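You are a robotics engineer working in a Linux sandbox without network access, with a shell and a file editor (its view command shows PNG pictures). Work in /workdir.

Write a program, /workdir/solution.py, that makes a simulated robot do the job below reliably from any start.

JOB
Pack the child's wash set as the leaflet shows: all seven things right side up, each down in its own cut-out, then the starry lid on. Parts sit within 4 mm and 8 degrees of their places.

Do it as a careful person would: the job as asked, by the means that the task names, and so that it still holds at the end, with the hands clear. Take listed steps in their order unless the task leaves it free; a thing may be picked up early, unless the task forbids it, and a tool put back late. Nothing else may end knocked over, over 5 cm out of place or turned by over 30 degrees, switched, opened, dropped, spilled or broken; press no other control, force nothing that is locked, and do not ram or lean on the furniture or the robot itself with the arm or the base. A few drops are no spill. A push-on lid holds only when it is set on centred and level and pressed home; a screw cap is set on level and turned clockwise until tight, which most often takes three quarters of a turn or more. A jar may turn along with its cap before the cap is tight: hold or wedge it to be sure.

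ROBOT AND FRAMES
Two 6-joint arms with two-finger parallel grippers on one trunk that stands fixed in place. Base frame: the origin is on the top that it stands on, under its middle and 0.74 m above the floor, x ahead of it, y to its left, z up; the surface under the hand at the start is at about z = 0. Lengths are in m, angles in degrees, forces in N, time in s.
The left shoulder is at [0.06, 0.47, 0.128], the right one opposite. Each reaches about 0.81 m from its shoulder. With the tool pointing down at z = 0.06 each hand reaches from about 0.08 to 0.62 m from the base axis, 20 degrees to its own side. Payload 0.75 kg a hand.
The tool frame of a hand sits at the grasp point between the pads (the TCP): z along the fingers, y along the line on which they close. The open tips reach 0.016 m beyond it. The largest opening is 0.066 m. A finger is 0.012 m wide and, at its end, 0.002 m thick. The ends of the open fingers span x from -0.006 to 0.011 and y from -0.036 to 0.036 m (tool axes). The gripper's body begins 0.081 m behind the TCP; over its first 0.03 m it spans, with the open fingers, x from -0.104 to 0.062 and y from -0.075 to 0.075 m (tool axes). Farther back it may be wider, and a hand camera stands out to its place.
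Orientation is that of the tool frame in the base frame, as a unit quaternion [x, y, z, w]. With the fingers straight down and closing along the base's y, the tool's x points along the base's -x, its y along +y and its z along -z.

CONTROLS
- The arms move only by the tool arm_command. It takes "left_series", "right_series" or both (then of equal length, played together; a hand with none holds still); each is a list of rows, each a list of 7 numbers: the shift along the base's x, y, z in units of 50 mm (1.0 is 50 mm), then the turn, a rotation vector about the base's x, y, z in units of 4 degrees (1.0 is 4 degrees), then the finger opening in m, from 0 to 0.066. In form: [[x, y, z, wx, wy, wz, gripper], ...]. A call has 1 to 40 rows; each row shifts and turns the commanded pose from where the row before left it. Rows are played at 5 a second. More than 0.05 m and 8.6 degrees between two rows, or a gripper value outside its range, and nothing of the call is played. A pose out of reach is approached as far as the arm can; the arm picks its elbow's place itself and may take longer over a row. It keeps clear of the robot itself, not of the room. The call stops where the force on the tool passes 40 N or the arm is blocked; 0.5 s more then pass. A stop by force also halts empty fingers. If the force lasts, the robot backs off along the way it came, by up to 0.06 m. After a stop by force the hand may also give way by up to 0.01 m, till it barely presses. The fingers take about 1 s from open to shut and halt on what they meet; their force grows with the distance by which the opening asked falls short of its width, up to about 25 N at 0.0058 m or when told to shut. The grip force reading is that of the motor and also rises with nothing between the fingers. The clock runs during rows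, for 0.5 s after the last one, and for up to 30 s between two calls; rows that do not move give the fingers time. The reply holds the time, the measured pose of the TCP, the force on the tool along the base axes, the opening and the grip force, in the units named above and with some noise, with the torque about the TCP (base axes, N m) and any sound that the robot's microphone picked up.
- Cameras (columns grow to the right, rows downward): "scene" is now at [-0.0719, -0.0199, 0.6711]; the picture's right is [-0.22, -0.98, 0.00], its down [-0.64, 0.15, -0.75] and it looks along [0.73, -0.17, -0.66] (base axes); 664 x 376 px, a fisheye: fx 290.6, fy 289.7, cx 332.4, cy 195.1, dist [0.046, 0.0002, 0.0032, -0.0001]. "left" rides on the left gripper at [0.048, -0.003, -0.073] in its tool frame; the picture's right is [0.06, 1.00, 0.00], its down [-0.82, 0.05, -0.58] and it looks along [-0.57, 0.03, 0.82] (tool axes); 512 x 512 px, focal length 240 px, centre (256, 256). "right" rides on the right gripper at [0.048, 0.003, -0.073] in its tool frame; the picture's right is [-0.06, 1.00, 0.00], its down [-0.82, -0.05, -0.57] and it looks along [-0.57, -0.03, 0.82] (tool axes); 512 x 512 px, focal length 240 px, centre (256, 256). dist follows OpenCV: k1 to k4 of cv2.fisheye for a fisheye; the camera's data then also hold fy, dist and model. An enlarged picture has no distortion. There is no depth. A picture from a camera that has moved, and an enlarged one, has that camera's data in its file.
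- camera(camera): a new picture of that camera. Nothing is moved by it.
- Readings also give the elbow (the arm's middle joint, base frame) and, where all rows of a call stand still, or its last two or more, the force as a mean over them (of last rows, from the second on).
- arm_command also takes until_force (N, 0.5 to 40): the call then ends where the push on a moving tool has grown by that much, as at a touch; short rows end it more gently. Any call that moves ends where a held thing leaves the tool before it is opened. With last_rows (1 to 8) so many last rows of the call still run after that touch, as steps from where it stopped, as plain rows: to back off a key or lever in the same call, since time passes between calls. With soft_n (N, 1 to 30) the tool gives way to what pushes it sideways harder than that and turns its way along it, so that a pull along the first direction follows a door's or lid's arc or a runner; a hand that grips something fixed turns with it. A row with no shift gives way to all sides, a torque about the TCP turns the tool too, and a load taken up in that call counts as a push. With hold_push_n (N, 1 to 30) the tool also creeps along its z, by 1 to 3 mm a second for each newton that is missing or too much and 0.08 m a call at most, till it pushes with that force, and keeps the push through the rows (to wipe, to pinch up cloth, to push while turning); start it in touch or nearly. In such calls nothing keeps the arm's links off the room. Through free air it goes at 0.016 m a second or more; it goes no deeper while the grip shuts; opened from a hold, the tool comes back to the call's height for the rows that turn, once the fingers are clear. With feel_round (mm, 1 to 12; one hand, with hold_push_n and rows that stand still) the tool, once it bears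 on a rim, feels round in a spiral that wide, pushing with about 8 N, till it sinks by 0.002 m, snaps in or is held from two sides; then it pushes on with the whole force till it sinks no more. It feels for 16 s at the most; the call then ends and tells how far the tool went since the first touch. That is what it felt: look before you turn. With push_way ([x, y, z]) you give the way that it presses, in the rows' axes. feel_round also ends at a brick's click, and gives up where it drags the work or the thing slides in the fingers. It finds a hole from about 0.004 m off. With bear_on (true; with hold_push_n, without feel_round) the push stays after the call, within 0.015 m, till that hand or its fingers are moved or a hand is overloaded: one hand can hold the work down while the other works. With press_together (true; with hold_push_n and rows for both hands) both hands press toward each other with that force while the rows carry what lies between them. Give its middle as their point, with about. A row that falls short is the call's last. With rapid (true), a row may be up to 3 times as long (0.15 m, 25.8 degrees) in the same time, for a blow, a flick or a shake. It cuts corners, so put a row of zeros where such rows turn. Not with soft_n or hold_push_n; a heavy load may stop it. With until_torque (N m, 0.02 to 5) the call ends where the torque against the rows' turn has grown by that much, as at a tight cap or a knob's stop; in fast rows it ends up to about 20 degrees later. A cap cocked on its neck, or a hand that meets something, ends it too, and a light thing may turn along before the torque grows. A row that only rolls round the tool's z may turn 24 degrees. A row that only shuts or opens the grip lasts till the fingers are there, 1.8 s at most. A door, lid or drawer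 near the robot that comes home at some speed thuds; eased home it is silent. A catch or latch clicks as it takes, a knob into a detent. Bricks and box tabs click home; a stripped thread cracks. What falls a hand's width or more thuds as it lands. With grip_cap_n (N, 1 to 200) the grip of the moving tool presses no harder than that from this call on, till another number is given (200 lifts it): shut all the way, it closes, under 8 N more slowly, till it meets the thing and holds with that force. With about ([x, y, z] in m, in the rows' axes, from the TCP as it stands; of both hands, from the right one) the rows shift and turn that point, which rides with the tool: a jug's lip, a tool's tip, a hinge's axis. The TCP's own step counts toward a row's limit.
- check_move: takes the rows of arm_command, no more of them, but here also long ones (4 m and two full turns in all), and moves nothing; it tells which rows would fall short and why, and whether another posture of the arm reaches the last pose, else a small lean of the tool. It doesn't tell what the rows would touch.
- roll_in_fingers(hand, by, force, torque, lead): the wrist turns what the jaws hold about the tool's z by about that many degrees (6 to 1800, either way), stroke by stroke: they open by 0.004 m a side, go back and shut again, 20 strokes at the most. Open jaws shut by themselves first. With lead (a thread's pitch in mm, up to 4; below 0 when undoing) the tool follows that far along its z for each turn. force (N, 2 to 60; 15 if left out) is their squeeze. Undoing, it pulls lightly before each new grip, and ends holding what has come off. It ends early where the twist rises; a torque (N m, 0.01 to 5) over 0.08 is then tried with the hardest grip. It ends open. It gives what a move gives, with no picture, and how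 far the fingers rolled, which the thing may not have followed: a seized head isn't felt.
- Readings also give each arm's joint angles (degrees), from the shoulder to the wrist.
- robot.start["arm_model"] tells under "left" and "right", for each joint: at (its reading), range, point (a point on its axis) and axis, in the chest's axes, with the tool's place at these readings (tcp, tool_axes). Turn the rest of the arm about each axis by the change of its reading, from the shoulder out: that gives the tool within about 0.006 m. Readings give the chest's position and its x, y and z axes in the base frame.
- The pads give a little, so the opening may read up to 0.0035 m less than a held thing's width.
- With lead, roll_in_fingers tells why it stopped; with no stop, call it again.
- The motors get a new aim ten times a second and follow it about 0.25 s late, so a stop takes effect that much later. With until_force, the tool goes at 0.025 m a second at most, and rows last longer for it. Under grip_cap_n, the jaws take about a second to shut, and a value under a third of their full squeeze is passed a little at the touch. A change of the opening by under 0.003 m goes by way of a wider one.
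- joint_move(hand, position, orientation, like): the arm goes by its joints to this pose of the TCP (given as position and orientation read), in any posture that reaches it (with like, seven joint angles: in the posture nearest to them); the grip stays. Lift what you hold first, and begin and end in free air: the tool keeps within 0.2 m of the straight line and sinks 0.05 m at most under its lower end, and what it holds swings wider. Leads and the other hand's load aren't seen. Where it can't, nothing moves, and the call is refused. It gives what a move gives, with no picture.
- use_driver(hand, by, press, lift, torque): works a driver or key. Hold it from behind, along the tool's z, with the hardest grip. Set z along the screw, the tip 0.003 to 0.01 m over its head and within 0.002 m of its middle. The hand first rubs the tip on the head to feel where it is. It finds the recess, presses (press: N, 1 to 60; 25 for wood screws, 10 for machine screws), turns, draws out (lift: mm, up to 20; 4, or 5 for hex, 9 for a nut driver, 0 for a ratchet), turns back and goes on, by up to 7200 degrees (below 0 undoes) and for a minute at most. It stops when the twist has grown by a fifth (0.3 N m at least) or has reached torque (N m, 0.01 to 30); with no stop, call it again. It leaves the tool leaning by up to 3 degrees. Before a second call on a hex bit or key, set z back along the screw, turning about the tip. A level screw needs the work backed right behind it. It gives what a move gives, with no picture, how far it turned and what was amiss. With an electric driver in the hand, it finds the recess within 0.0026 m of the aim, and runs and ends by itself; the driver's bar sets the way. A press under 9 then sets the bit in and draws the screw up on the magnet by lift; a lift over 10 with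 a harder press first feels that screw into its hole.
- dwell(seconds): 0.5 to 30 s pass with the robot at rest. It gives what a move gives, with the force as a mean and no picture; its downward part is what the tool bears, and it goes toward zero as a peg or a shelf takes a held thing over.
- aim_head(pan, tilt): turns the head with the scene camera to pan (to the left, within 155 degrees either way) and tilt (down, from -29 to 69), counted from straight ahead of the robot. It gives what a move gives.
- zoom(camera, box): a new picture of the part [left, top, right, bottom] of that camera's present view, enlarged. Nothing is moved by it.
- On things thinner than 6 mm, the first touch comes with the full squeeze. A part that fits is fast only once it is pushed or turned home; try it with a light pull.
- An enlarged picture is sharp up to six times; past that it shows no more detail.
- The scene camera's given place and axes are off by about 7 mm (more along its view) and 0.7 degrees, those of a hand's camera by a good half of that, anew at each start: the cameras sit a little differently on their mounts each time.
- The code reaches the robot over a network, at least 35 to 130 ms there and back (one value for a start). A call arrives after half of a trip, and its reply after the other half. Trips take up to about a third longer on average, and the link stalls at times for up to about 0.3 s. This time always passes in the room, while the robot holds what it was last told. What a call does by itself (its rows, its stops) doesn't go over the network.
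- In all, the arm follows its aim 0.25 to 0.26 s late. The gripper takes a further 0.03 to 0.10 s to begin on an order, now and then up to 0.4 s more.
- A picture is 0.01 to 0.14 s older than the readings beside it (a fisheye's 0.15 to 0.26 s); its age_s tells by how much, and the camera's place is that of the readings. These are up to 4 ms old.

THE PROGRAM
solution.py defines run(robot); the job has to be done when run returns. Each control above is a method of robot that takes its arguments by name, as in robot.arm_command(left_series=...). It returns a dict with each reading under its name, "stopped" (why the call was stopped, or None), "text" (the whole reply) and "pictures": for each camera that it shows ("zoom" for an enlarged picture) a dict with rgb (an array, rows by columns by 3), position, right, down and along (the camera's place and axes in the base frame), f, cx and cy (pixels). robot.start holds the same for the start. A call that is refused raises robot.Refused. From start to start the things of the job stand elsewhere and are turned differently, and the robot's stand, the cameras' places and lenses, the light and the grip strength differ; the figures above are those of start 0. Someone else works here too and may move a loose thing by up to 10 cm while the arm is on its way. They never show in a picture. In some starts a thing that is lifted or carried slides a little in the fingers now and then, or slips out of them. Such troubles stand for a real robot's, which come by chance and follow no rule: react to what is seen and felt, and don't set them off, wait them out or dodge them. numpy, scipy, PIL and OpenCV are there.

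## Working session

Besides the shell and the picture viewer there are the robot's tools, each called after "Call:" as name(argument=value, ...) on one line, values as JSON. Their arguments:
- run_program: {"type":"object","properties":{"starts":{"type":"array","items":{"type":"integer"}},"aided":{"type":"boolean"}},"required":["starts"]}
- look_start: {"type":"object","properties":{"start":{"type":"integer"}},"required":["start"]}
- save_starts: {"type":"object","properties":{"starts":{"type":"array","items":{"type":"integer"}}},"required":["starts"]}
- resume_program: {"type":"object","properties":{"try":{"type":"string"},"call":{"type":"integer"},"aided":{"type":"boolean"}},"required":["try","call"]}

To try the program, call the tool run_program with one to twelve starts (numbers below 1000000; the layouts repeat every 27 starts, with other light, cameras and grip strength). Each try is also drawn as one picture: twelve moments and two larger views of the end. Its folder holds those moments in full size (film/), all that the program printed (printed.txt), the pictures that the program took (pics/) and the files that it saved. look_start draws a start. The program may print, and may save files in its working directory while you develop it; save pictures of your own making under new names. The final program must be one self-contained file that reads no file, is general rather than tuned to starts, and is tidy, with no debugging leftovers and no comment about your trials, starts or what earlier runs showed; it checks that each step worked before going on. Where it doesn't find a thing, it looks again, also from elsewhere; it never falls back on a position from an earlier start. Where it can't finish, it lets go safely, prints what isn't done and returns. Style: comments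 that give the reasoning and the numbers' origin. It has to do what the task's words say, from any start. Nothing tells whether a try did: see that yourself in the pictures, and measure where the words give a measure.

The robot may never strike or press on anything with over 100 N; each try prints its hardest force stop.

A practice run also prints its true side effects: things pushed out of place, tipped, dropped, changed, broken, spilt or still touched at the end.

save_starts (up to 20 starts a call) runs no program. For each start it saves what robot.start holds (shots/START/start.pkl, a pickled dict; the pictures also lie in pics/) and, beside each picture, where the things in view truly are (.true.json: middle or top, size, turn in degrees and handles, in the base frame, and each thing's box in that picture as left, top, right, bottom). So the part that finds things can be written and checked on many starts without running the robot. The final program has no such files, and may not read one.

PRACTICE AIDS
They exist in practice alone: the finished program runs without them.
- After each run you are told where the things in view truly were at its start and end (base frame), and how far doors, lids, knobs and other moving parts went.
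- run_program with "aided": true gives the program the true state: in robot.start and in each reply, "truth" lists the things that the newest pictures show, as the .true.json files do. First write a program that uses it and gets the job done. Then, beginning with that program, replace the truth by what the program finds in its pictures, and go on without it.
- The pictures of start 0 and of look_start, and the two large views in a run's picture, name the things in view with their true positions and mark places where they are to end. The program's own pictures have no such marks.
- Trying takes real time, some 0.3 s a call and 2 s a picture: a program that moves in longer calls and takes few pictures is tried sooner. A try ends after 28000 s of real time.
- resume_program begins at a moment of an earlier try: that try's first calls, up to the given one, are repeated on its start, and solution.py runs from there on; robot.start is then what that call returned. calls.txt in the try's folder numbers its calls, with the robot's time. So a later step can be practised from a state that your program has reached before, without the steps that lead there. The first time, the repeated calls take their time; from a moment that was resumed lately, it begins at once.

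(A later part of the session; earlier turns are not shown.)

```bash
cd /workdir; cat > solution.py <<'EOF'
import numpy as np, cv2, pickle
def run(robot):
    r=robot.aim_head(pan=0,tilt=35)
    print(r['text'])
    r=robot.camera(camera='scene')
    print(r['text']); print(r.get('truth'))
    p=r['pictures']['scene']
    def px(P):
        d=np.array(P)-p['position']; x,y,z=d@p['right'],d@p['down'],d@p['along']
        th=np.arctan2(np.hypot(x,y),z); s=th/np.hypot(x,y)
        return p['cx']+p['f']*s*x,p['cy']+p['f']*s*y
    T={t['name']:t for t in r['truth']}
    for n,t in T.items():
        b=t['box']
        if n=='wash set leaflet' or n=='carousel leaflet': 
            pass
        cx,cy=(b[0]+b[2])/2,(b[1]+b[3])/2; w=max(b[2]-b[0],b[3]-b[1],50)*0.6
        z=robot.zoom(camera='scene',box=[int(cx-w),int(cy-w),int(cx+w),int(cy+w)])
        print(n,z['text'],{k:(v if k!='rgb' else v.shape) for k,v in z['pictures']['zoom'].items()})
        if n=='wash set leaflet':
            W,H=b[2]-b[0],b[3]-b[1]
            for i in range(3):
                for j in range(3):
                    x=b[0]+W*(i+.5)/3; y=b[1]+H*(j+.5)/3
                    robot.zoom(camera='scene',box=[int(x-W/4.5),int(y-H/4.5),int(x+W/4.5),int(y+H/4.5)])
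EOF
```

```text
(no output)
```

Call:
run_program(starts=[24], aided=true)

```text
start 24: the program crashed; ended at 1 s after 2 calls; force stops 0; side effects: none; picture: runs/003_start24/film.png
truly, at the start (base frame, m): wash set box middle [0.238, 0.072, 0.024], turned 110.0 degrees; toothbrush carton middle [0.459, 0.503, 0.011], turned -16.0 degrees; balm tin middle [0.377, 0.378, 0.011], turned -21.0 degrees; tooth gel carton middle [0.386, 0.298, 0.013], turned 34.0 degrees; travel shampoo middle [0.426, 0.151, 0.013], turned -92.0 degrees; honey soap carton middle [0.597, 0.34, 0.012], turned 126.0 degrees; cream tin middle [0.255, 0.452, 0.012], turned 95.0 degrees; bath boat middle [0.269, 0.346, 0.02], turned 134.0 degrees; starry lid middle [0.32, -0.334, 0.024], turned -19.0 degrees; centre column middle [0.23, -0.745, 0.052], turned -90.0 degrees; carousel leaflet middle [0.459, -0.835, 0.133], turned -90.0 degrees
truly, at the end (base frame, m): wash set box middle [0.238, 0.072, 0.024], turned 110.0 degrees; toothbrush carton middle [0.459, 0.503, 0.011], turned -16.0 degrees; balm tin middle [0.377, 0.378, 0.011], turned -21.0 degrees; tooth gel carton middle [0.386, 0.298, 0.013], turned 34.0 degrees; travel shampoo middle [0.426, 0.151, 0.013], turned -92.0 degrees; honey soap carton middle [0.597, 0.34, 0.012], turned 126.0 degrees; cream tin middle [0.255, 0.452, 0.012], turned 95.0 degrees; bath boat middle [0.269, 0.346, 0.02], turned 134.0 degrees; starry lid middle [0.32, -0.334, 0.024], turned -19.0 degrees; centre column middle [0.23, -0.745, 0.052], turned -90.0 degrees; carousel leaflet middle [0.459, -0.835, 0.133], turned -90.0 degrees
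-0.07]
left_opening: 0.0659
left_grasp_force: 0.1
left_joint angles: [36.1, -9.6, 0.0, 80.1, 0.0, 110.5, 36.0]
left_elbow: [0.0658, 0.4647, 0.4349]
right_position: [0.3948, -0.4701, 0.2023]
right_orientation: [-0.003, 1.0, -0.001, -0.01]
right_ft_force: [0.9, 0.1, -0.7]
right_torque: [0.06, -0.11, 0.0]
right_opening: 0.0659
right_grasp_force: 0.1
right_joint angles: [0.1, -3.7, 0.0, 99.3, -0.1, 85.5, -0.4]
right_elbow: [0.0991, -0.4707, 0.4322]
chest position: [-0.0001, -0.0001, 0.128]
chest axes: [[1.0, 0.0, 0.0], [0.0, 1.0, 0.0], [0.0, 0.0, 1.0]]
head pan, tilt: [0.1, 34.9]
taken
[{'name': 'wash set box', 'centre': [0.238, 0.072, 0.024], 'size': [0.266, 0.201, 0.048], 'yaw': 110.0, 'tilt': 0, 'foot_top_z': [0.0, 0.048]}, {'name': 'toothbrush carton', 'centre': [0.459, 0.503, 0.011], 'size': [0.16, 0.022, 0.022], 'yaw': -16.0, 'tilt': 0, 'foot_top_z': [0.0, 0.022]}, {'name': 'balm tin', 'centre': [0.377, 0.378, 0.011], 'size': [0.034, 0.034, 0.022], 'yaw': -21.0, 'tilt': 0, 'foot_top_z': [0.0, 0.022]}, {'name': 'tooth gel carton', 'centre': [0.386, 0.298, 0.013], 'size': [0.108, 0.03, 0.026], 'yaw': 34.0, 'tilt': 0, 'foot_top_z': [0.0, 0.026]}, {'name': 'travel shampoo', 'centre': [0.426, 0.151, 0.013], 'size': [0.096, 0.04, 0.026], 'yaw': -92.0, 'tilt': 0, 'foot_top_z': [0.0, 0.026]}, {'name': 'honey soap carton', 'centre': [0.597, 0.34, 0.012], 'size': [0.062, 0.044, 0.024], 'yaw': 126.0, 'tilt': 0, 'foot_top_z': [0.0, 0.024]}, {'name': 'cream tin', 'centre': [0.255, 0.452, 0.012], 'size': [0.048, 0.048, 0.024], 'yaw': 95.0, 'tilt': 0, 'foot_top_z': [0.0, 0.024]}, {'name': 'bath boat', 'centre': [0.269, 0.346, 0.02], 'size': [0.062, 0.036, 0.039], 'yaw': 134.0, 'tilt': 0, 'foot_top_z': [0.0, 0.039]}, {'name': 'starry lid', 'centre': [0.32, -0.334, 0.024], 'size': [0.275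, 0.21, 0.047], 'yaw': -19.0, 'tilt': 0, 'foot_top_z': [0.0, 0.047]}, {'name': 'centre column', 'centre': [0.23, -0.745, 0.052], 'size': [0.036, 0.034, 0.104], 'yaw': -90.0, 'tilt': 0, 'foot_top_z': [0.0, 0.104]}, {'name': 'carousel leaflet', 'centre': [0.459, -0.835, 0.133], 'size': [0.42, 0.193, 0.265], 'yaw': -90.0, 'tilt': 0, 'foot_top_z': [0.0, 0.265]}]
Traceback (most recent call last):
  File "solution.py", line 14, in run
    b=t['box']
      ~^^^^^^^
KeyError: 'box'
```

```bash
cd /workdir; cat > solution.py <<'EOF'
import numpy as np, cv2, pickle
def run(robot):
    r=robot.aim_head(pan=0,tilt=35)
    r=robot.camera(camera='scene')
    p=r['pictures']['scene']
    def px(P):
        d=np.array(P)-p['position']; x,y,z=d@p['right'],d@p['down'],d@p['along']
        th=np.arctan2(np.hypot(x,y),z); s=th*(1+.046*th*th)/np.hypot(x,y)
        return p['cx']+p['f']*s*x,p['cy']+p['f']*s*y
    T={t['name']:t for t in r['truth']}
    for n,t in T.items():
        if 'carousel' in n or 'column' in n: continue
        cx,cy=px(t['centre']); w=max(t['size'][0]*290/.7,50)*0.6
        z=robot.zoom(camera='scene',box=[int(cx-w),int(cy-w),int(cx+w),min(375,int(cy+w))])
        print(n,z['text'],{k:(v if k!='rgb' else v.shape) for k,v in z['pictures']['zoom'].items()})
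    b=[208,135,355,240]
    robot.zoom(camera='scene',box=b)
    W,H=b[2]-b[0],b[3]-b[1]
    for i in range(2):
        for j in range(2):
            x=b[0]+W*(i+.5)/2; y=b[1]+H*(j+.5)/2
            robot.zoom(camera='scene',box=[int(x-W/3.5),int(y-H/3.5),int(x+W/3.5),int(y+H/3.5)])
EOF
```

```text
(no output)
```

Call:
run_program(starts=[24], aided=true)

```text
start 24: the program ran to its end; ended at 2 s after 16 calls; force stops 0; side effects: none; picture: runs/004_start24/film.png
truly, at the start (base frame, m): wash set box middle [0.238, 0.072, 0.024], turned 110.0 degrees; toothbrush carton middle [0.459, 0.503, 0.011], turned -16.0 degrees; balm tin middle [0.377, 0.378, 0.011], turned -21.0 degrees; tooth gel carton middle [0.386, 0.298, 0.013], turned 34.0 degrees; travel shampoo middle [0.426, 0.151, 0.013], turned -92.0 degrees; honey soap carton middle [0.597, 0.34, 0.012], turned 126.0 degrees; cream tin middle [0.255, 0.452, 0.012], turned 95.0 degrees; bath boat middle [0.269, 0.346, 0.02], turned 134.0 degrees; starry lid middle [0.32, -0.334, 0.024], turned -19.0 degrees; centre column middle [0.23, -0.745, 0.052], turned -90.0 degrees; carousel leaflet middle [0.459, -0.835, 0.133], turned -90.0 degrees
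truly, at the end (base frame, m): wash set box middle [0.238, 0.072, 0.024], turned 110.0 degrees; toothbrush carton middle [0.459, 0.503, 0.011], turned -16.0 degrees; balm tin middle [0.377, 0.378, 0.011], turned -21.0 degrees; tooth gel carton middle [0.386, 0.298, 0.013], turned 34.0 degrees; travel shampoo middle [0.426, 0.151, 0.013], turned -92.0 degrees; honey soap carton middle [0.597, 0.34, 0.012], turned 126.0 degrees; cream tin middle [0.255, 0.452, 0.012], turned 95.0 degrees; bath boat middle [0.269, 0.346, 0.02], turned 134.0 degrees; starry lid middle [0.32, -0.334, 0.024], turned -19.0 degrees; centre column middle [0.23, -0.745, 0.052], turned -90.0 degrees; carousel leaflet middle [0.459, -0.835, 0.133], turned -90.0 degrees
 'cx': 1371.9, 'cy': -187.8, 'age_s': 0.216, 'rgb': (664, 664, 3)}
balm tin 7.94 times; it has an f, cx and cy of its own {'position': array([-6.530e-02, -1.000e-04,  6.811e-01]), 'right': array([-5.e-04, -1.e+00,  0.e+00]), 'down': array([-5.739e-01,  3.000e-04, -8.189e-01]), 'along': array([ 8.189e-01, -4.000e-04, -5.739e-01]), 'f': 2307.8, 'cx': 1533.0, 'cy': -601.3, 'age_s': 0.186, 'rgb': (664, 664, 3)}
tooth gel carton 8.52 times; it has an f, cx and cy of its own {'position': array([-6.530e-02, -1.000e-04,  6.811e-01]), 'right': array([-5.e-04, -1.e+00,  0.e+00]), 'down': array([-5.739e-01,  3.000e-04, -8.189e-01]), 'along': array([ 8.189e-01, -4.000e-04, -5.739e-01]), 'f': 2477.0, 'cx': 1344.4, 'cy': -632.6, 'age_s': 0.199, 'rgb': (664, 664, 3)}
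travel shampoo 8.52 times; it has an f, cx and cy of its own {'position': array([-6.530e-02, -1.000e-04,  6.811e-01]), 'right': array([-5.e-04, -1.e+00,  0.e+00]), 'down': array([-5.739e-01,  3.000e-04, -8.189e-01]), 'along': array([ 8.189e-01, -4.000e-04, -5.739e-01]), 'f': 2477.0, 'cx': 827.6, 'cy': -520.3, 'age_s': 0.212, 'rgb': (664, 664, 3)}
honey soap carton 8.52 times; it has an f, cx and cy of its own {'position': array([-6.530e-02, -1.000e-04,  6.811e-01]), 'right': array([-5.e-04, -1.e+00,  0.e+00]), 'down': array([-5.739e-01,  3.000e-04, -8.189e-01]), 'along': array([ 8.189e-01, -4.000e-04, -5.739e-01]), 'f': 2477.0, 'cx': 1261.4, 'cy': -127.4, 'age_s': 0.205, 'rgb': (664, 664, 3)}
cream tin 6.31 times; it has an f, cx and cy of its own {'position': array([-6.530e-02, -1.000e-04,  6.811e-01]), 'right': array([-5.e-04, -1.e+00,  0.e+00]), 'down': array([-5.739e-01,  3.000e-04, -8.189e-01]), 'along': array([ 8.189e-01, -4.000e-04, -5.739e-01]), 'f': 1832.6, 'cx': 1655.3, 'cy': -730.5, 'age_s': 0.218, 'rgb': (664, 664, 3)}
bath boat 7.35 times; it has an f, cx and cy of its own {'position': array([-6.530e-02, -1.000e-04,  6.811e-01]), 'right': array([-5.e-04, -1.e+00,  0.e+00]), 'down': array([-5.739e-01,  3.000e-04, -8.189e-01]), 'along': array([ 8.189e-01, -4.000e-04, -5.739e-01]), 'f': 2135.4, 'cx': 1501.5, 'cy': -836.9, 'age_s': 0.211, 'rgb': (664, 664, 3)}
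starry lid 3.35 times; it has an f, cx and cy of its own {'position': array([-6.530e-02, -1.000e-04,  6.811e-01]), 'right': array([-5.e-04, -1.e+00,  0.e+00]), 'down': array([-5.739e-01,  3.000e-04, -8.189e-01]), 'along': array([ 8.189e-01, -4.000e-04, -5.739e-01]), 'f': 972.6, 'cx': -193.5, 'cy': -153.2, 'age_s': 0.214, 'rgb': (664, 664, 3)}
```

```bash
cd /workdir; ls runs/004_start24 runs/004_start24/*/; cat runs/004_start24/calls.txt; python3 -c "
import cv2,glob,numpy as np
fs=sorted(glob.glob('runs/004_start24/pics/*zoom.png'))
print(fs)
ims=[cv2.imread(f) for f in fs]
print([i.shape for i in ims])
a=[cv2.resize(i,(500,500)) for i in ims[:9]]
cv2.imwrite('tmp/a.png',np.vstack([np.hstack(a[r*3:r*3+3]) for r in range(3)]))
h=min(i.shape[0] for i in ims[-4:]);w=min(i.shape[1] for i in ims[-4:])
b=[i[:h,:w] for i in ims[-4:]]
cv2.imwrite('tmp/b.png',np.vstack([np.hstack([b[0],b[2]]),np.hstack([b[1],b[3]])]))
"
```

```text
runs/004_start24:
calls.txt
film
film.png
pics
printed.txt
solution.py

runs/004_start24/film/:
00_0s.png
01_0s.png
02_0s.png
03_1s.png
04_1s.png
05_1s.png
06_1s.png
07_1s.png
08_1s.png
09_2s.png
10_2s.png
11_2s.png

runs/004_start24/pics/:
000_left.json
000_left.png
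000_right.json
000_right.png
000_scene.json
000_scene.png
002_scene.json
002_scene.png
003_zoom.json
003_zoom.png
004_zoom.json
004_zoom.png
005_zoom.json
005_zoom.png
006_zoom.json
006_zoom.png
007_zoom.json
007_zoom.png
008_zoom.json
008_zoom.png
009_zoom.json
009_zoom.png
010_zoom.json
010_zoom.png
011_zoom.json
011_zoom.png
012_zoom.json
012_zoom.png
013_zoom.json
013_zoom.png
014_zoom.json
014_zoom.png
015_zoom.json
015_zoom.png
016_zoom.json
016_zoom.png
1 1.3 s aim_head
2 1.3 s camera
3 1.4 s zoom
4 1.5 s zoom
5 1.6 s zoom
6 1.7 s zoom
7 1.7 s zoom
8 1.8 s zoom
9 1.9 s zoom
10 1.9 s zoom
11 2.0 s zoom
12 2.1 s zoom
13 2.2 s zoom
14 2.2 s zoom
15 2.3 s zoom
16 2.4 s zoom
['runs/004_start24/pics/003_zoom.png', 'runs/004_start24/pics/004_zoom.png', 'runs/004_start24/pics/005_zoom.png', 'runs/004_start24/pics/006_zoom.png', 'runs/004_start24/pics/007_zoom.png', 'runs/004_start24/pics/008_zoom.png', 'runs/004_start24/pics/009_zoom.png', 'runs/004_start24/pics/010_zoom.png', 'runs/004_start24/pics/011_zoom.png', 'runs/004_start24/pics/012_zoom.png', 'runs/004_start24/pics/013_zoom.png', 'runs/004_start24/pics/014_zoom.png', 'runs/004_start24/pics/015_zoom.png', 'runs/004_start24/pics/016_zoom.png']
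[(664, 664, 3), (664, 664, 3), (664, 664, 3), (664, 664, 3), (664, 664, 3), (664, 664, 3), (664, 664, 3), (664, 664, 3), (664, 664, 3), (664, 664, 3), (664, 664, 3), (664, 664, 3), (664, 664, 3), (664, 664, 3)]
```

View /workdir/tmp/a.png

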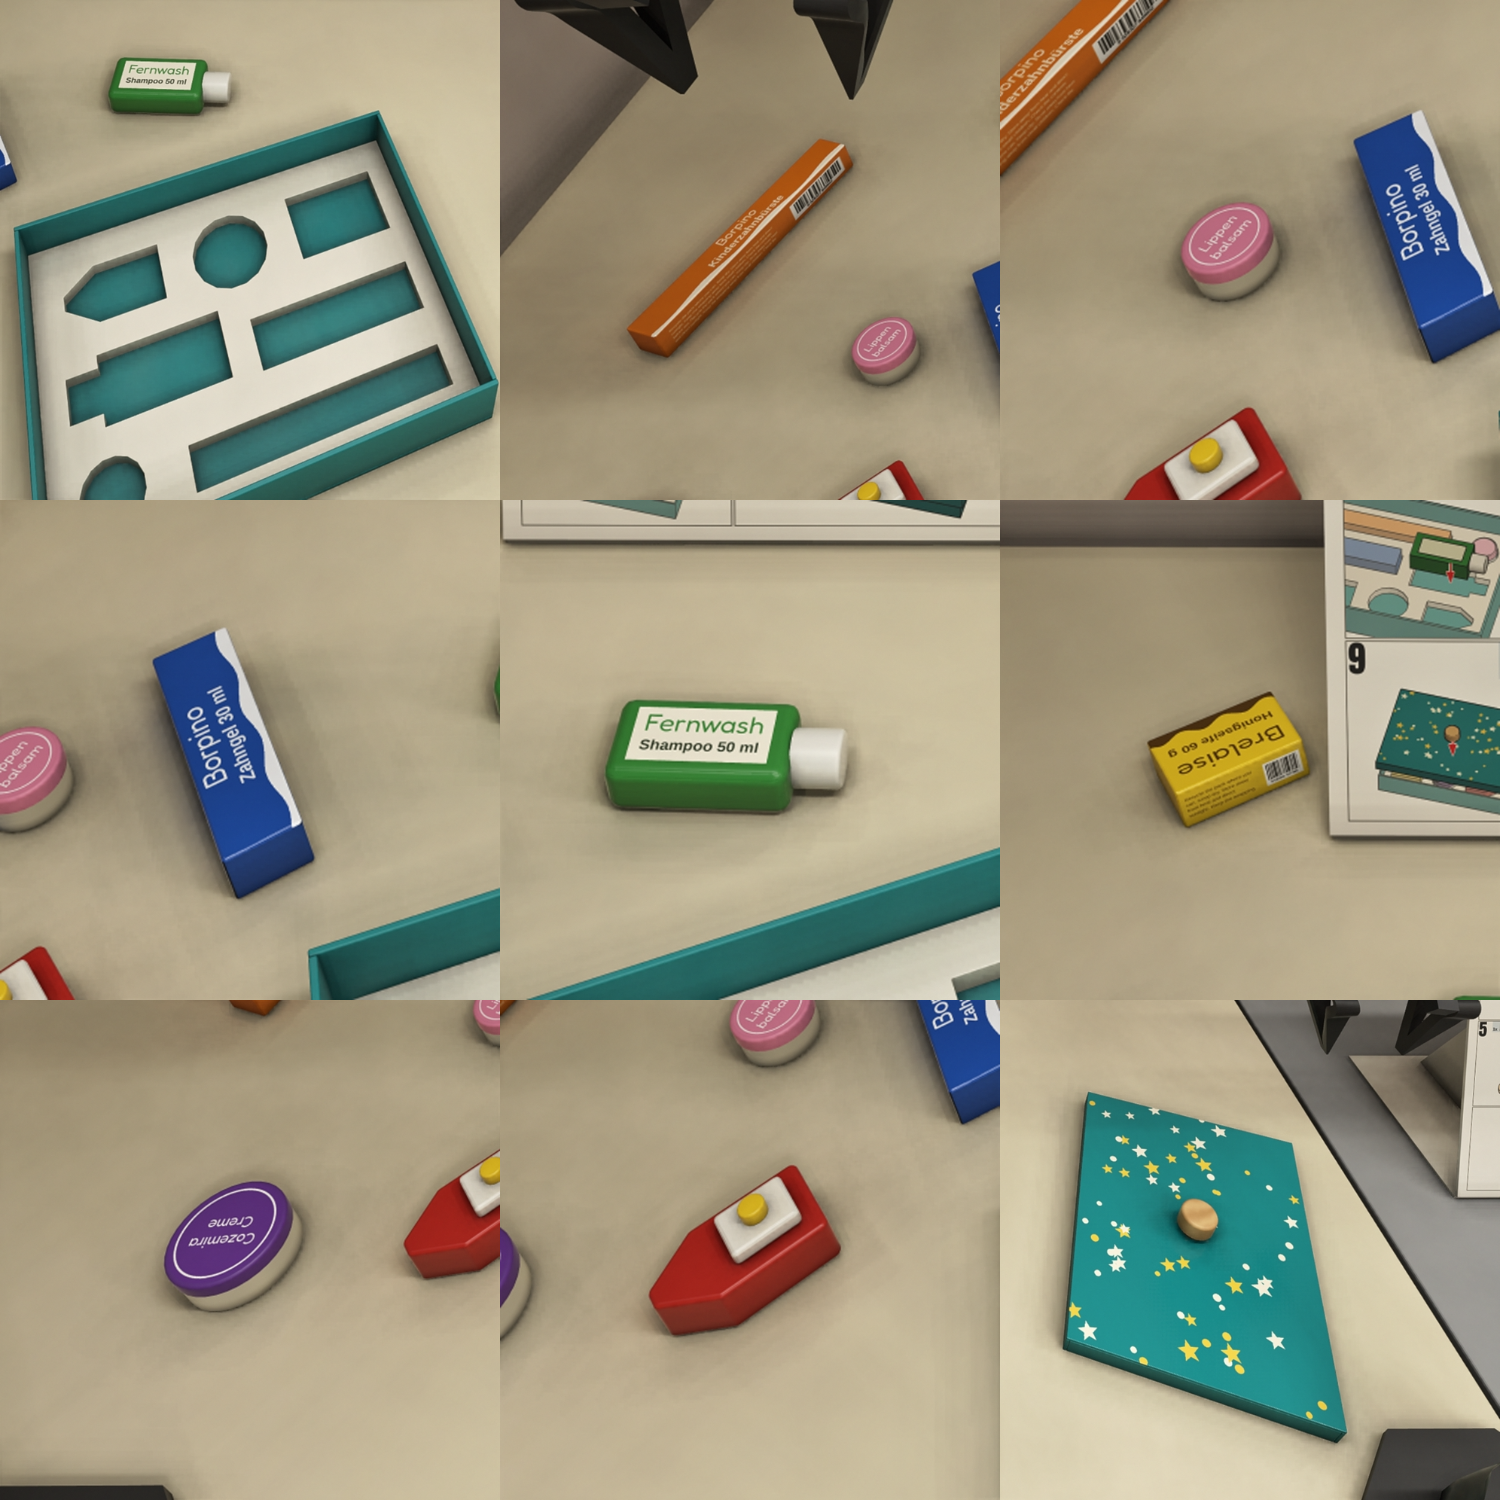

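View /workdir/tmp/b.png

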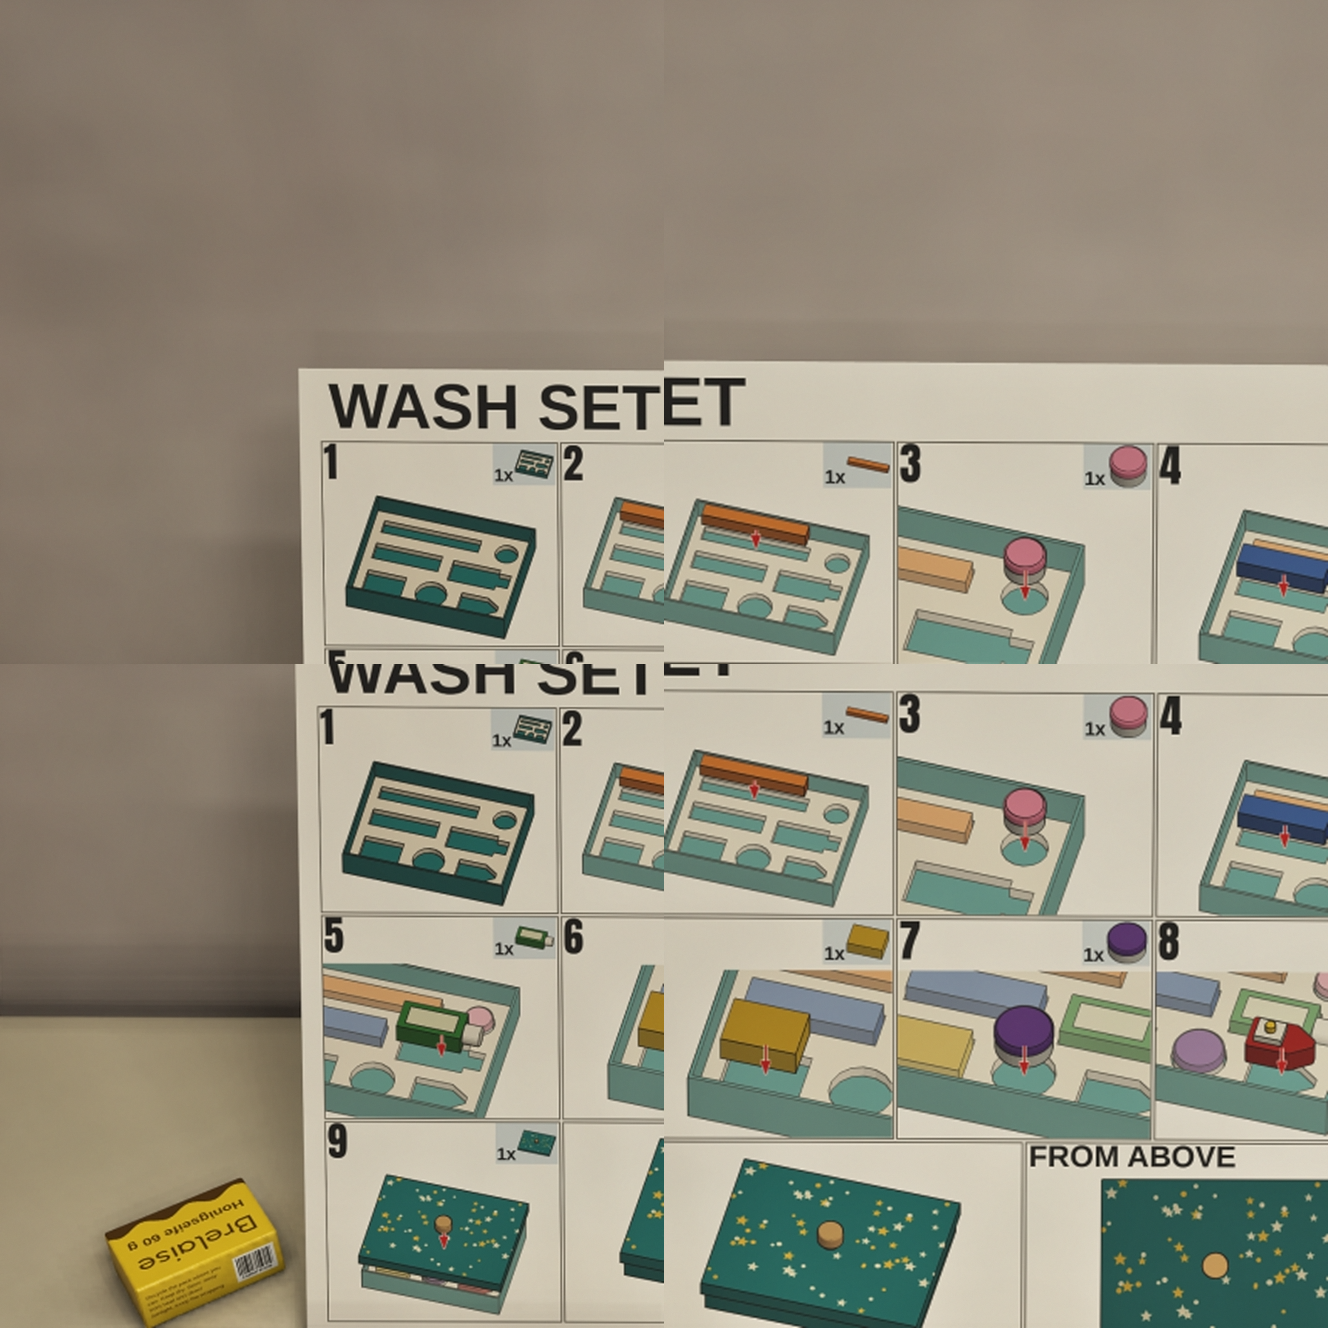

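View /workdir/runs/004_start24/film.png

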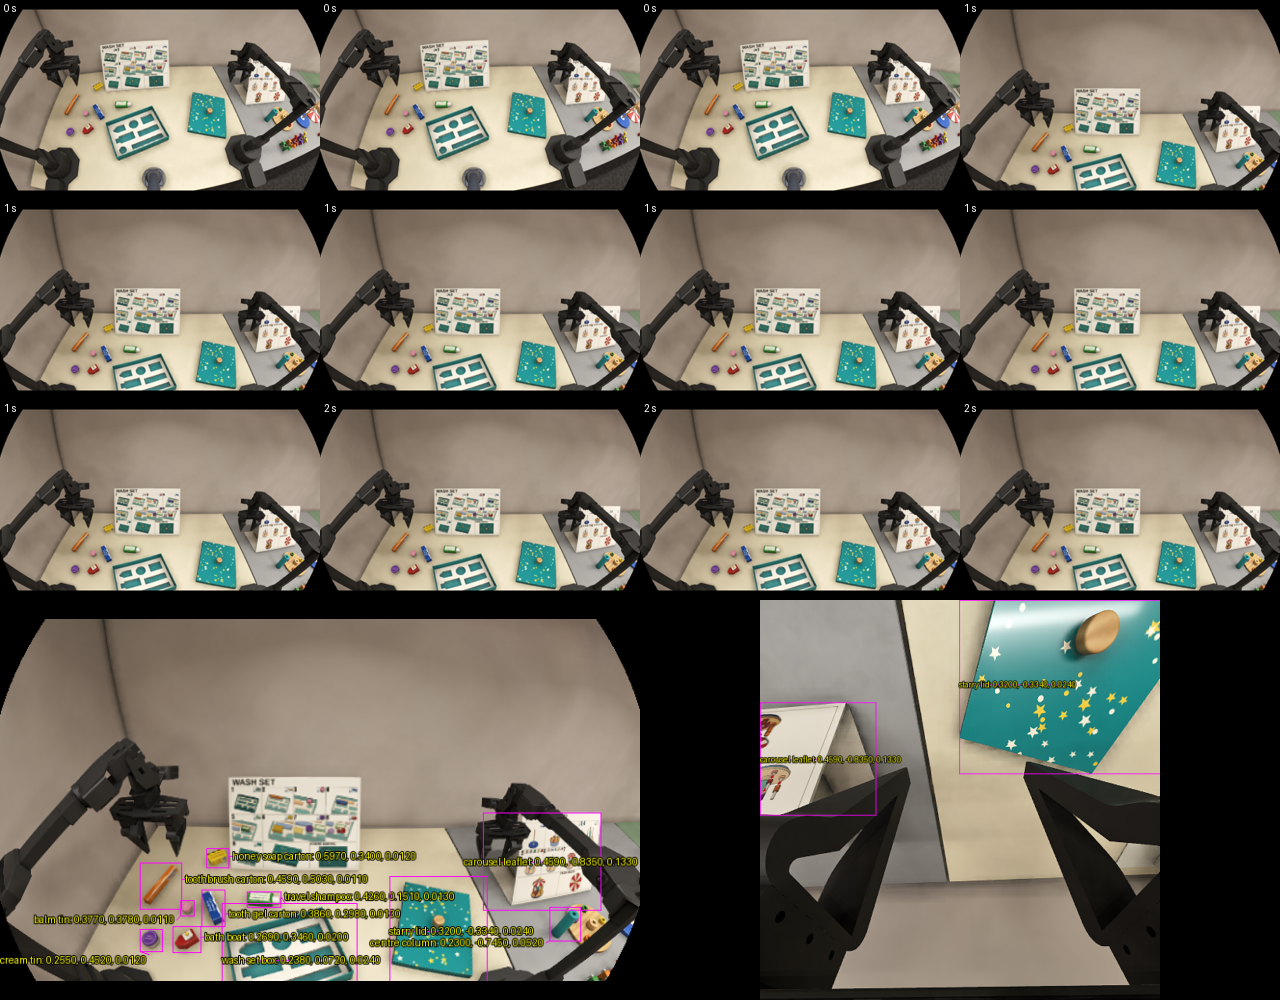

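Call:
run_program(starts=[24], aided=true)

```text
start 24: the program ran to its end; ended at 57 s after 93 calls; force stops 0; side effects: none; picture: runs/005_start24/film.png
truly, at the start (base frame, m): wash set box middle [0.238, 0.072, 0.024], turned 110.0 degrees; toothbrush carton middle [0.459, 0.503, 0.011], turned -16.0 degrees; balm tin middle [0.377, 0.378, 0.011], turned -21.0 degrees; tooth gel carton middle [0.386, 0.298, 0.013], turned 34.0 degrees; travel shampoo middle [0.426, 0.151, 0.013], turned -92.0 degrees; honey soap carton middle [0.597, 0.34, 0.012], turned 126.0 degrees; cream tin middle [0.255, 0.452, 0.012], turned 95.0 degrees; bath boat middle [0.269, 0.346, 0.02], turned 134.0 degrees; starry lid middle [0.32, -0.334, 0.024], turned -19.0 degrees; centre column middle [0.23, -0.745, 0.052], turned -90.0 degrees; carousel leaflet middle [0.459, -0.835, 0.133], turned -90.0 degrees
truly, at the end (base frame, m): wash set box middle [0.238, 0.072, 0.024], turned 110.0 degrees; toothbrush carton middle [0.459, 0.503, 0.011], turned -16.0 degrees; balm tin middle [0.377, 0.378, 0.011], turned -21.0 degrees; tooth gel carton middle [0.386, 0.298, 0.013], turned 34.0 degrees; travel shampoo middle [0.426, 0.151, 0.013], turned -92.0 degrees; honey soap carton middle [0.597, 0.34, 0.012], turned 126.0 degrees; cream tin middle [0.255, 0.452, 0.012], turned 95.0 degrees; bath boat middle [0.269, 0.346, 0.02], turned 134.0 degrees; starry lid middle [0.32, -0.334, 0.024], turned -19.0 degrees; centre column middle [0.23, -0.745, 0.052], turned -90.0 degrees; carousel leaflet middle [0.459, -0.835, 0.133], turned -90.0 degrees; wash set leaflet middle [0.649, 0.07, 0.133], turned -90.0 degrees
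, -2.1] None [] 23.4
left cmd [0.22  0.1   0.081] err mm [-1.5  6.1 -5.3] rot [1.03 0.   0.  ] F [-1.2, 4.9, -1.8] None [] 24.3
left cmd [0.22  0.1   0.082] err mm [-1.8  6.5 -6.1] rot [1.15 0.11 0.  ] F [-1.9, 4.2, -2.9] None [] 25.1
left cmd [0.22  0.1   0.083] err mm [-1.7  5.9 -5.8] rot [1.15 0.11 0.  ] F [-1.7, 5.1, -2.3] None [] 25.9
left cmd [0.22  0.1   0.084] err mm [-1.9  6.2 -6.3] rot [1.26 0.11 0.  ] F [-1.4, 3.6, -3.1] None [] 26.7
left cmd [0.22  0.1   0.085] err mm [-1.8  6.2 -7. ] rot [1.26 0.11 0.  ] F [-0.8, 2.7, -4.0] None [] 27.6
left cmd [0.22  0.1   0.084] err mm [-1.8  6.  -5.8] rot [1.26 0.11 0.  ] F [-0.1, 2.2, -2.0] None [] 28.4
left cmd [0.22  0.1   0.083] err mm [-1.8  5.7 -4.8] rot [1.15 0.11 0.  ] F [0.1, 1.6, -1.3] None [] 29.2
left cmd [0.22  0.1   0.082] err mm [-1.6  5.2 -3.7] rot [1.03 0.   0.  ] F [-0.3, 4.3, -1.4] None [] 30.0
left cmd [0.22  0.1   0.081] err mm [-1.2  4.3 -2.5] rot [ 0.8  -0.11  0.  ] F [1.0, -0.8, 0.8] None [] 30.9
left cmd [0.22 0.1  0.08] err mm [-0.9  3.8 -1.5] rot [ 0.57 -0.23  0.  ] F [0.2, -0.3, 1.0] None [] 31.7
left cmd [0.24 0.07 0.16] err mm [-4.9  3.4 -4. ] rot [ 0.58 -0.04 -0.13] F [-4.5, 8.3, -2.9] None [] 33.1
left cmd [0.24 0.07 0.16] err mm [-5.2  3.  -4. ] rot [0.56 0.74 0.25] F [-4.6, 7.4, -3.1] None [] 34.5
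left cmd [0.24 0.07 0.16] err mm [-2.5  1.3 -3.8] rot [ 0.25  0.05 -0.74] F [-1.0, 0.0, -1.0] None [] 35.9
left cmd [0.24 0.07 0.16] err mm [-4.3  2.3 -3.6] rot [0.46 0.79 0.25] F [-2.9, 5.2, -1.3] None [] 37.3
left cmd [0.24 0.07 0.16] err mm [-4.8  3.  -4.1] rot [0.95 1.34 0.26] F [-4.9, 8.4, -3.2] None [] 39.5
left cmd [0.24 0.07 0.16] err mm [-2.1  0.7 -3.9] rot [ 0.5   0.64 -0.67] F [-1.2, -0.3, -0.1] None [] 41.7
left cmd [0.24 0.07 0.16] err mm [-0.4  3.6 -4. ] rot [ 1.37 -0.23 -0.34] F [-2.4, 6.1, -1.7] None [] 44.7
left cmd [0.24 0.07 0.16] err mm [-0.5  4.3 -3.5] rot [ 1.76 -0.3   0.  ] F [-2.4, 7.3, -1.3] None [] 46.0
left cmd [0.24 0.07 0.16] err mm [-0.6  3.4 -3.5] rot [ 1.4  -0.34  0.74] F [-2.2, 5.8, -2.9] None [] 47.5
left cmd [0.24 0.07 0.16] err mm [-0.7  4.1 -3.5] rot [ 1.65 -0.11 -0.51] F [-3.6, 8.5, -2.5] None [] 48.9
left cmd [0.24 0.07 0.16] err mm [-2.5  4.  -2.9] rot [  2.31   0.79 -11.1 ] F [-3.9, 9.8, -2.4] None [] 50.9
left cmd [0.24 0.07 0.16] err mm [ 0.1  0.7 -3.7] rot [  1.4   -0.12 -10.2 ] F [2.9, -7.2, 2.3] None [] 53.1
left cmd [0.3  0.3  0.25] err mm [ 0.4 -2.2 -1. ] rot [  0.23   0.   -10.33] F [5.1, -4.1, 3.4] None [] 55.5
102.03355956077576
```

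```bash
cd /workdir; ls runs; cat runs/005*/printed.txt
```

```text
003_start24
004_start24
005_start24
left cmd [0.2927 0.3003 0.3341] err mm [0.1 0.  0. ] rot [0. 0. 0.] F [1.0, -0.9, 1.6] None [] 0.8
time_s: 0.8
left_position: [0.2928, 0.3003, 0.3341]
left_orientation: [0.0, 1.0, 0.005, -0.007]
left_ft_force: [1.0, -0.9, 1.6]
left_mean force: [1.54, -0.58, 1.31]
left_torque: [0.0, 0.12, -0.05]
left_opening: 0.0659
left_grasp_force: 0.1
left_joint angles: [36.1, -9.6, 0.0, 80.1, 0.0, 110.5, 36.0]
left_elbow: [0.0658, 0.4647, 0.4349]
right_position: [0.3948, -0.4701, 0.2023]
right_orientation: [-0.003, 1.0, -0.001, -0.01]
right_ft_force: [0.7, -0.8, 0.1]
right_mean force: [0.38, -0.21, 0.13]
right_torque: [0.09, -0.07, -0.03]
right_opening: 0.0659
right_grasp_force: 0.0
right_joint angles: [0.1, -3.7, 0.0, 99.3, -0.1, 85.5, -0.4]
right_elbow: [0.0991, -0.4707, 0.4322]
left joints allow a turn about the tool's z of: [210.0, -130.0]
chest position: [-0.0001, -0.0001, 0.128]
chest axes: [[1.0, 0.0, 0.0], [0.0, 1.0, 0.0], [0.0, 0.0, 1.0]]
head pan, tilt: [-5.3, 52.5]
dict_keys(['stopped', 'text', 'time_s', 'left_position', 'left_orientation', 'left_ft_force', 'left_mean force', 'left_torque', 'left_opening', 'left_grasp_force', 'left_joint angles', 'left_elbow', 'right_position', 'right_orientation', 'right_ft_force', 'right_mean force', 'right_torque', 'right_opening', 'right_grasp_force', 'right_joint angles', 'right_elbow', "left joints allow a turn about the tool's z of", 'chest position', 'chest axes', 'head pan, tilt', 'truth', 'pictures'])
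left cmd [0.2927 0.3003 0.3341] err mm [0.1 0.  0. ] rot [0. 0. 0.] F [1.4, 0.3, 1.8] None [] 1.6
left cmd [0.2927 0.3003 0.3341] err mm [0.1 0.  0. ] rot [0. 0. 0.] F [1.8, -0.3, 1.6] None [] 2.3
left cmd [0.22 0.1  0.2 ] err mm [-1.   4.4 -2.6] rot [ 0.92  0.   -0.23] F [-2.2, 8.4, -2.7] None [] 4.7
left cmd [0.22 0.1  0.13] err mm [-0.2  1.8  2.6] rot [ 0.   -0.34 -0.11] F [0.3, -0.7, 2.2] None [] 5.9
left cmd [0.22 0.1  0.08] err mm [-0.1  1.9  2.8] rot [ 0.   -0.34 -0.23] F [0.8, -1.9, 3.7] None [] 7.0
left cmd [0.221 0.1   0.08 ] err mm [-1.1  1.8  2. ] rot [-0.11 -0.34 -0.23] F [0.4, -1.2, 3.5] None [] 7.8
left cmd [0.222 0.1   0.08 ] err mm [-2.2  1.9  1.6] rot [ 0.   -0.34 -0.23] F [0.6, 0.3, 4.0] None [] 8.6
left cmd [0.223 0.1   0.08 ] err mm [-3.2  2.4  1. ] rot [ 0.11 -0.34 -0.23] F [-1.0, 2.4, 1.8] None [] 9.4
left cmd [0.224 0.1   0.08 ] err mm [-4.4  2.5 -0.5] rot [ 0.34 -0.23 -0.23] F [-3.3, 4.3, 0.5] None [] 10.3
left cmd [0.225 0.1   0.08 ] err mm [-5.   2.6 -1.3] rot [ 0.46 -0.23 -0.11] F [-2.5, 4.1, 0.4] None [] 11.1
left cmd [0.224 0.1   0.08 ] err mm [-3.8  2.7 -1.3] rot [ 0.46 -0.23 -0.11] F [-1.2, 1.3, 1.1] None [] 11.9
left cmd [0.223 0.1   0.08 ] err mm [-2.8  2.7 -1.3] rot [ 0.46 -0.23 -0.11] F [-0.9, 1.5, -0.1] None [] 12.7
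left cmd [0.222 0.1   0.08 ] err mm [-1.8  2.8 -1.3] rot [ 0.46 -0.23 -0.11] F [-0.6, 1.2, 0.7] None [] 13.6
left cmd [0.221 0.1   0.08 ] err mm [-0.8  2.8 -1.4] rot [ 0.46 -0.23 -0.11] F [0.6, -0.7, 0.6] None [] 14.4
left cmd [0.22 0.1  0.08] err mm [ 0.2  2.8 -1.5] rot [ 0.46 -0.23  0.  ] F [2.1, -2.3, 2.1] None [] 15.2
left cmd [0.22  0.101 0.08 ] err mm [ 0.   1.9 -1.8] rot [ 0.46 -0.23  0.  ] F [2.2, -4.7, 1.5] None [] 16.0
left cmd [0.22  0.102 0.08 ] err mm [-0.5  1.8 -2.7] rot [ 0.57 -0.11  0.  ] F [2.4, -7.0, 0.8] None [] 16.9
left cmd [0.22  0.103 0.08 ] err mm [-0.8  1.8 -3.7] rot [ 0.69 -0.11  0.  ] F [3.2, -7.0, 0.0] None [] 17.7
left cmd [0.22  0.104 0.08 ] err mm [-1.2  1.6 -4.5] rot [0.8 0.  0. ] F [4.5, -8.5, -0.1] None [] 18.5
left cmd [0.22  0.105 0.08 ] err mm [-1.6  1.6 -5.7] rot [0.92 0.   0.  ] F [3.4, -8.6, -1.0] None [] 19.3
left cmd [0.22  0.104 0.08 ] err mm [-1.7  2.7 -5.7] rot [0.92 0.   0.  ] F [2.5, -5.5, -0.9] None [] 20.1
left cmd [0.22  0.103 0.08 ] err mm [-1.8  4.  -5.7] rot [1.03 0.   0.  ] F [0.7, -1.3, -2.3] None [] 21.0
left cmd [0.22  0.102 0.08 ] err mm [-1.9  5.  -5.6] rot [1.03 0.   0.  ] F [1.2, -0.9, -2.3] None [] 21.8
left cmd [0.22  0.101 0.08 ] err mm [-1.9  5.9 -5.5] rot [1.03 0.   0.  ] F [-0.4, 4.3, -2.6] None [] 22.6
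left cmd [0.22 0.1  0.08] err mm [-1.5  6.1 -4.6] rot [0.92 0.   0.  ] F [-2.0, 6.3, -2.1] None [] 23.4
left cmd [0.22  0.1   0.081] err mm [-1.5  6.1 -5.3] rot [1.03 0.   0.  ] F [-1.2, 4.9, -1.8] None [] 24.3
left cmd [0.22  0.1   0.082] err mm [-1.8  6.5 -6.1] rot [1.15 0.11 0.  ] F [-1.9, 4.2, -2.9] None [] 25.1
left cmd [0.22  0.1   0.083] err mm [-1.7  5.9 -5.8] rot [1.15 0.11 0.  ] F [-1.7, 5.1, -2.3] None [] 25.9
left cmd [0.22  0.1   0.084] err mm [-1.9  6.2 -6.3] rot [1.26 0.11 0.  ] F [-1.4, 3.6, -3.1] None [] 26.7
left cmd [0.22  0.1   0.085] err mm [-1.8  6.2 -7. ] rot [1.26 0.11 0.  ] F [-0.8, 2.7, -4.0] None [] 27.6
left cmd [0.22  0.1   0.084] err mm [-1.8  6.  -5.8] rot [1.26 0.11 0.  ] F [-0.1, 2.2, -2.0] None [] 28.4
left cmd [0.22  0.1   0.083] err mm [-1.8  5.7 -4.8] rot [1.15 0.11 0.  ] F [0.1, 1.6, -1.3] None [] 29.2
left cmd [0.22  0.1   0.082] err mm [-1.6  5.2 -3.7] rot [1.03 0.   0.  ] F [-0.3, 4.3, -1.4] None [] 30.0
left cmd [0.22  0.1   0.081] err mm [-1.2  4.3 -2.5] rot [ 0.8  -0.11  0.  ] F [1.0, -0.8, 0.8] None [] 30.9
left cmd [0.22 0.1  0.08] err mm [-0.9  3.8 -1.5] rot [ 0.57 -0.23  0.  ] F [0.2, -0.3, 1.0] None [] 31.7
left cmd [0.24 0.07 0.16] err mm [-4.9  3.4 -4. ] rot [ 0.58 -0.04 -0.13] F [-4.5, 8.3, -2.9] None [] 33.1
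left cmd [0.24 0.07 0.16] err mm [-5.2  3.  -4. ] rot [0.56 0.74 0.25] F [-4.6, 7.4, -3.1] None [] 34.5
left cmd [0.24 0.07 0.16] err mm [-2.5  1.3 -3.8] rot [ 0.25  0.05 -0.74] F [-1.0, 0.0, -1.0] None [] 35.9
left cmd [0.24 0.07 0.16] err mm [-4.3  2.3 -3.6] rot [0.46 0.79 0.25] F [-2.9, 5.2, -1.3] None [] 37.3
left cmd [0.24 0.07 0.16] err mm [-4.8  3.  -4.1] rot [0.95 1.34 0.26] F [-4.9, 8.4, -3.2] None [] 39.5
left cmd [0.24 0.07 0.16] err mm [-2.1  0.7 -3.9] rot [ 0.5   0.64 -0.67] F [-1.2, -0.3, -0.1] None [] 41.7
left cmd [0.24 0.07 0.16] err mm [-0.4  3.6 -4. ] rot [ 1.37 -0.23 -0.34] F [-2.4, 6.1, -1.7] None [] 44.7
left cmd [0.24 0.07 0.16] err mm [-0.5  4.3 -3.5] rot [ 1.76 -0.3   0.  ] F [-2.4, 7.3, -1.3] None [] 46.0
left cmd [0.24 0.07 0.16] err mm [-0.6  3.4 -3.5] rot [ 1.4  -0.34  0.74] F [-2.2, 5.8, -2.9] None [] 47.5
left cmd [0.24 0.07 0.16] err mm [-0.7  4.1 -3.5] rot [ 1.65 -0.11 -0.51] F [-3.6, 8.5, -2.5] None [] 48.9
left cmd [0.24 0.07 0.16] err mm [-2.5  4.  -2.9] rot [  2.31   0.79 -11.1 ] F [-3.9, 9.8, -2.4] None [] 50.9
left cmd [0.24 0.07 0.16] err mm [ 0.1  0.7 -3.7] rot [  1.4   -0.12 -10.2 ] F [2.9, -7.2, 2.3] None [] 53.1
left cmd [0.3  0.3  0.25] err mm [ 0.4 -2.2 -1. ] rot [  0.23   0.   -10.33] F [5.1, -4.1, 3.4] None [] 55.5
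102.03355956077576
```

```bash
cd /workdir; ls runs/005*/ runs/005*/pics | grep -v json | tr '\n' ' '; python3 -c "
import cv2,pickle,numpy as np
log=pickle.load(open('runs/005_start24/log.pkl','rb'))
ims=[list(r['pictures'].values())[0]['rgb'][...,::-1] for c,r in log]
print([i.shape for i in ims][-12:])
sel=[0,1,2,33,34,35,36,38,-1]
a=[cv2.resize(ims[i],(512,512)) for i in sel]
cv2.imwrite('tmp/a.png',np.vstack([np.hstack(a[r*3:r*3+3]) for r in range(3)]))
"
```

```text
runs/005_start24/: calls.txt film film.png log.pkl pics printed.txt solution.py  runs/005_start24/pics: 000_left.png 000_right.png 000_scene.png 005_left.png 008_left.png 010_left.png 012_left.png 014_left.png 016_left.png 018_left.png 021_left.png 023_left.png 025_left.png 027_left.png 029_left.png 031_left.png 033_left.png 036_left.png 038_left.png 040_left.png 042_left.png 044_left.png 046_left.png 048_left.png 051_left.png 053_left.png 055_left.png 057_left.png 059_left.png 061_left.png 063_left.png 066_left.png 068_left.png 070_left.png 072_left.png 074_left.png 078_left.png 079_zoom.png 083_left.png 085_zoom.png 090_left.png 091_zoom.png 096_left.png 097_zoom.png 102_scene.png 103_zoom.png [(512, 512, 3), (512, 512, 3), (512, 512, 3), (512, 512, 3), (512, 512, 3), (512, 512, 3), (512, 512, 3), (512, 512, 3), (512, 512, 3), (512, 512, 3), (376, 664, 3), (664, 664, 3)]
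```

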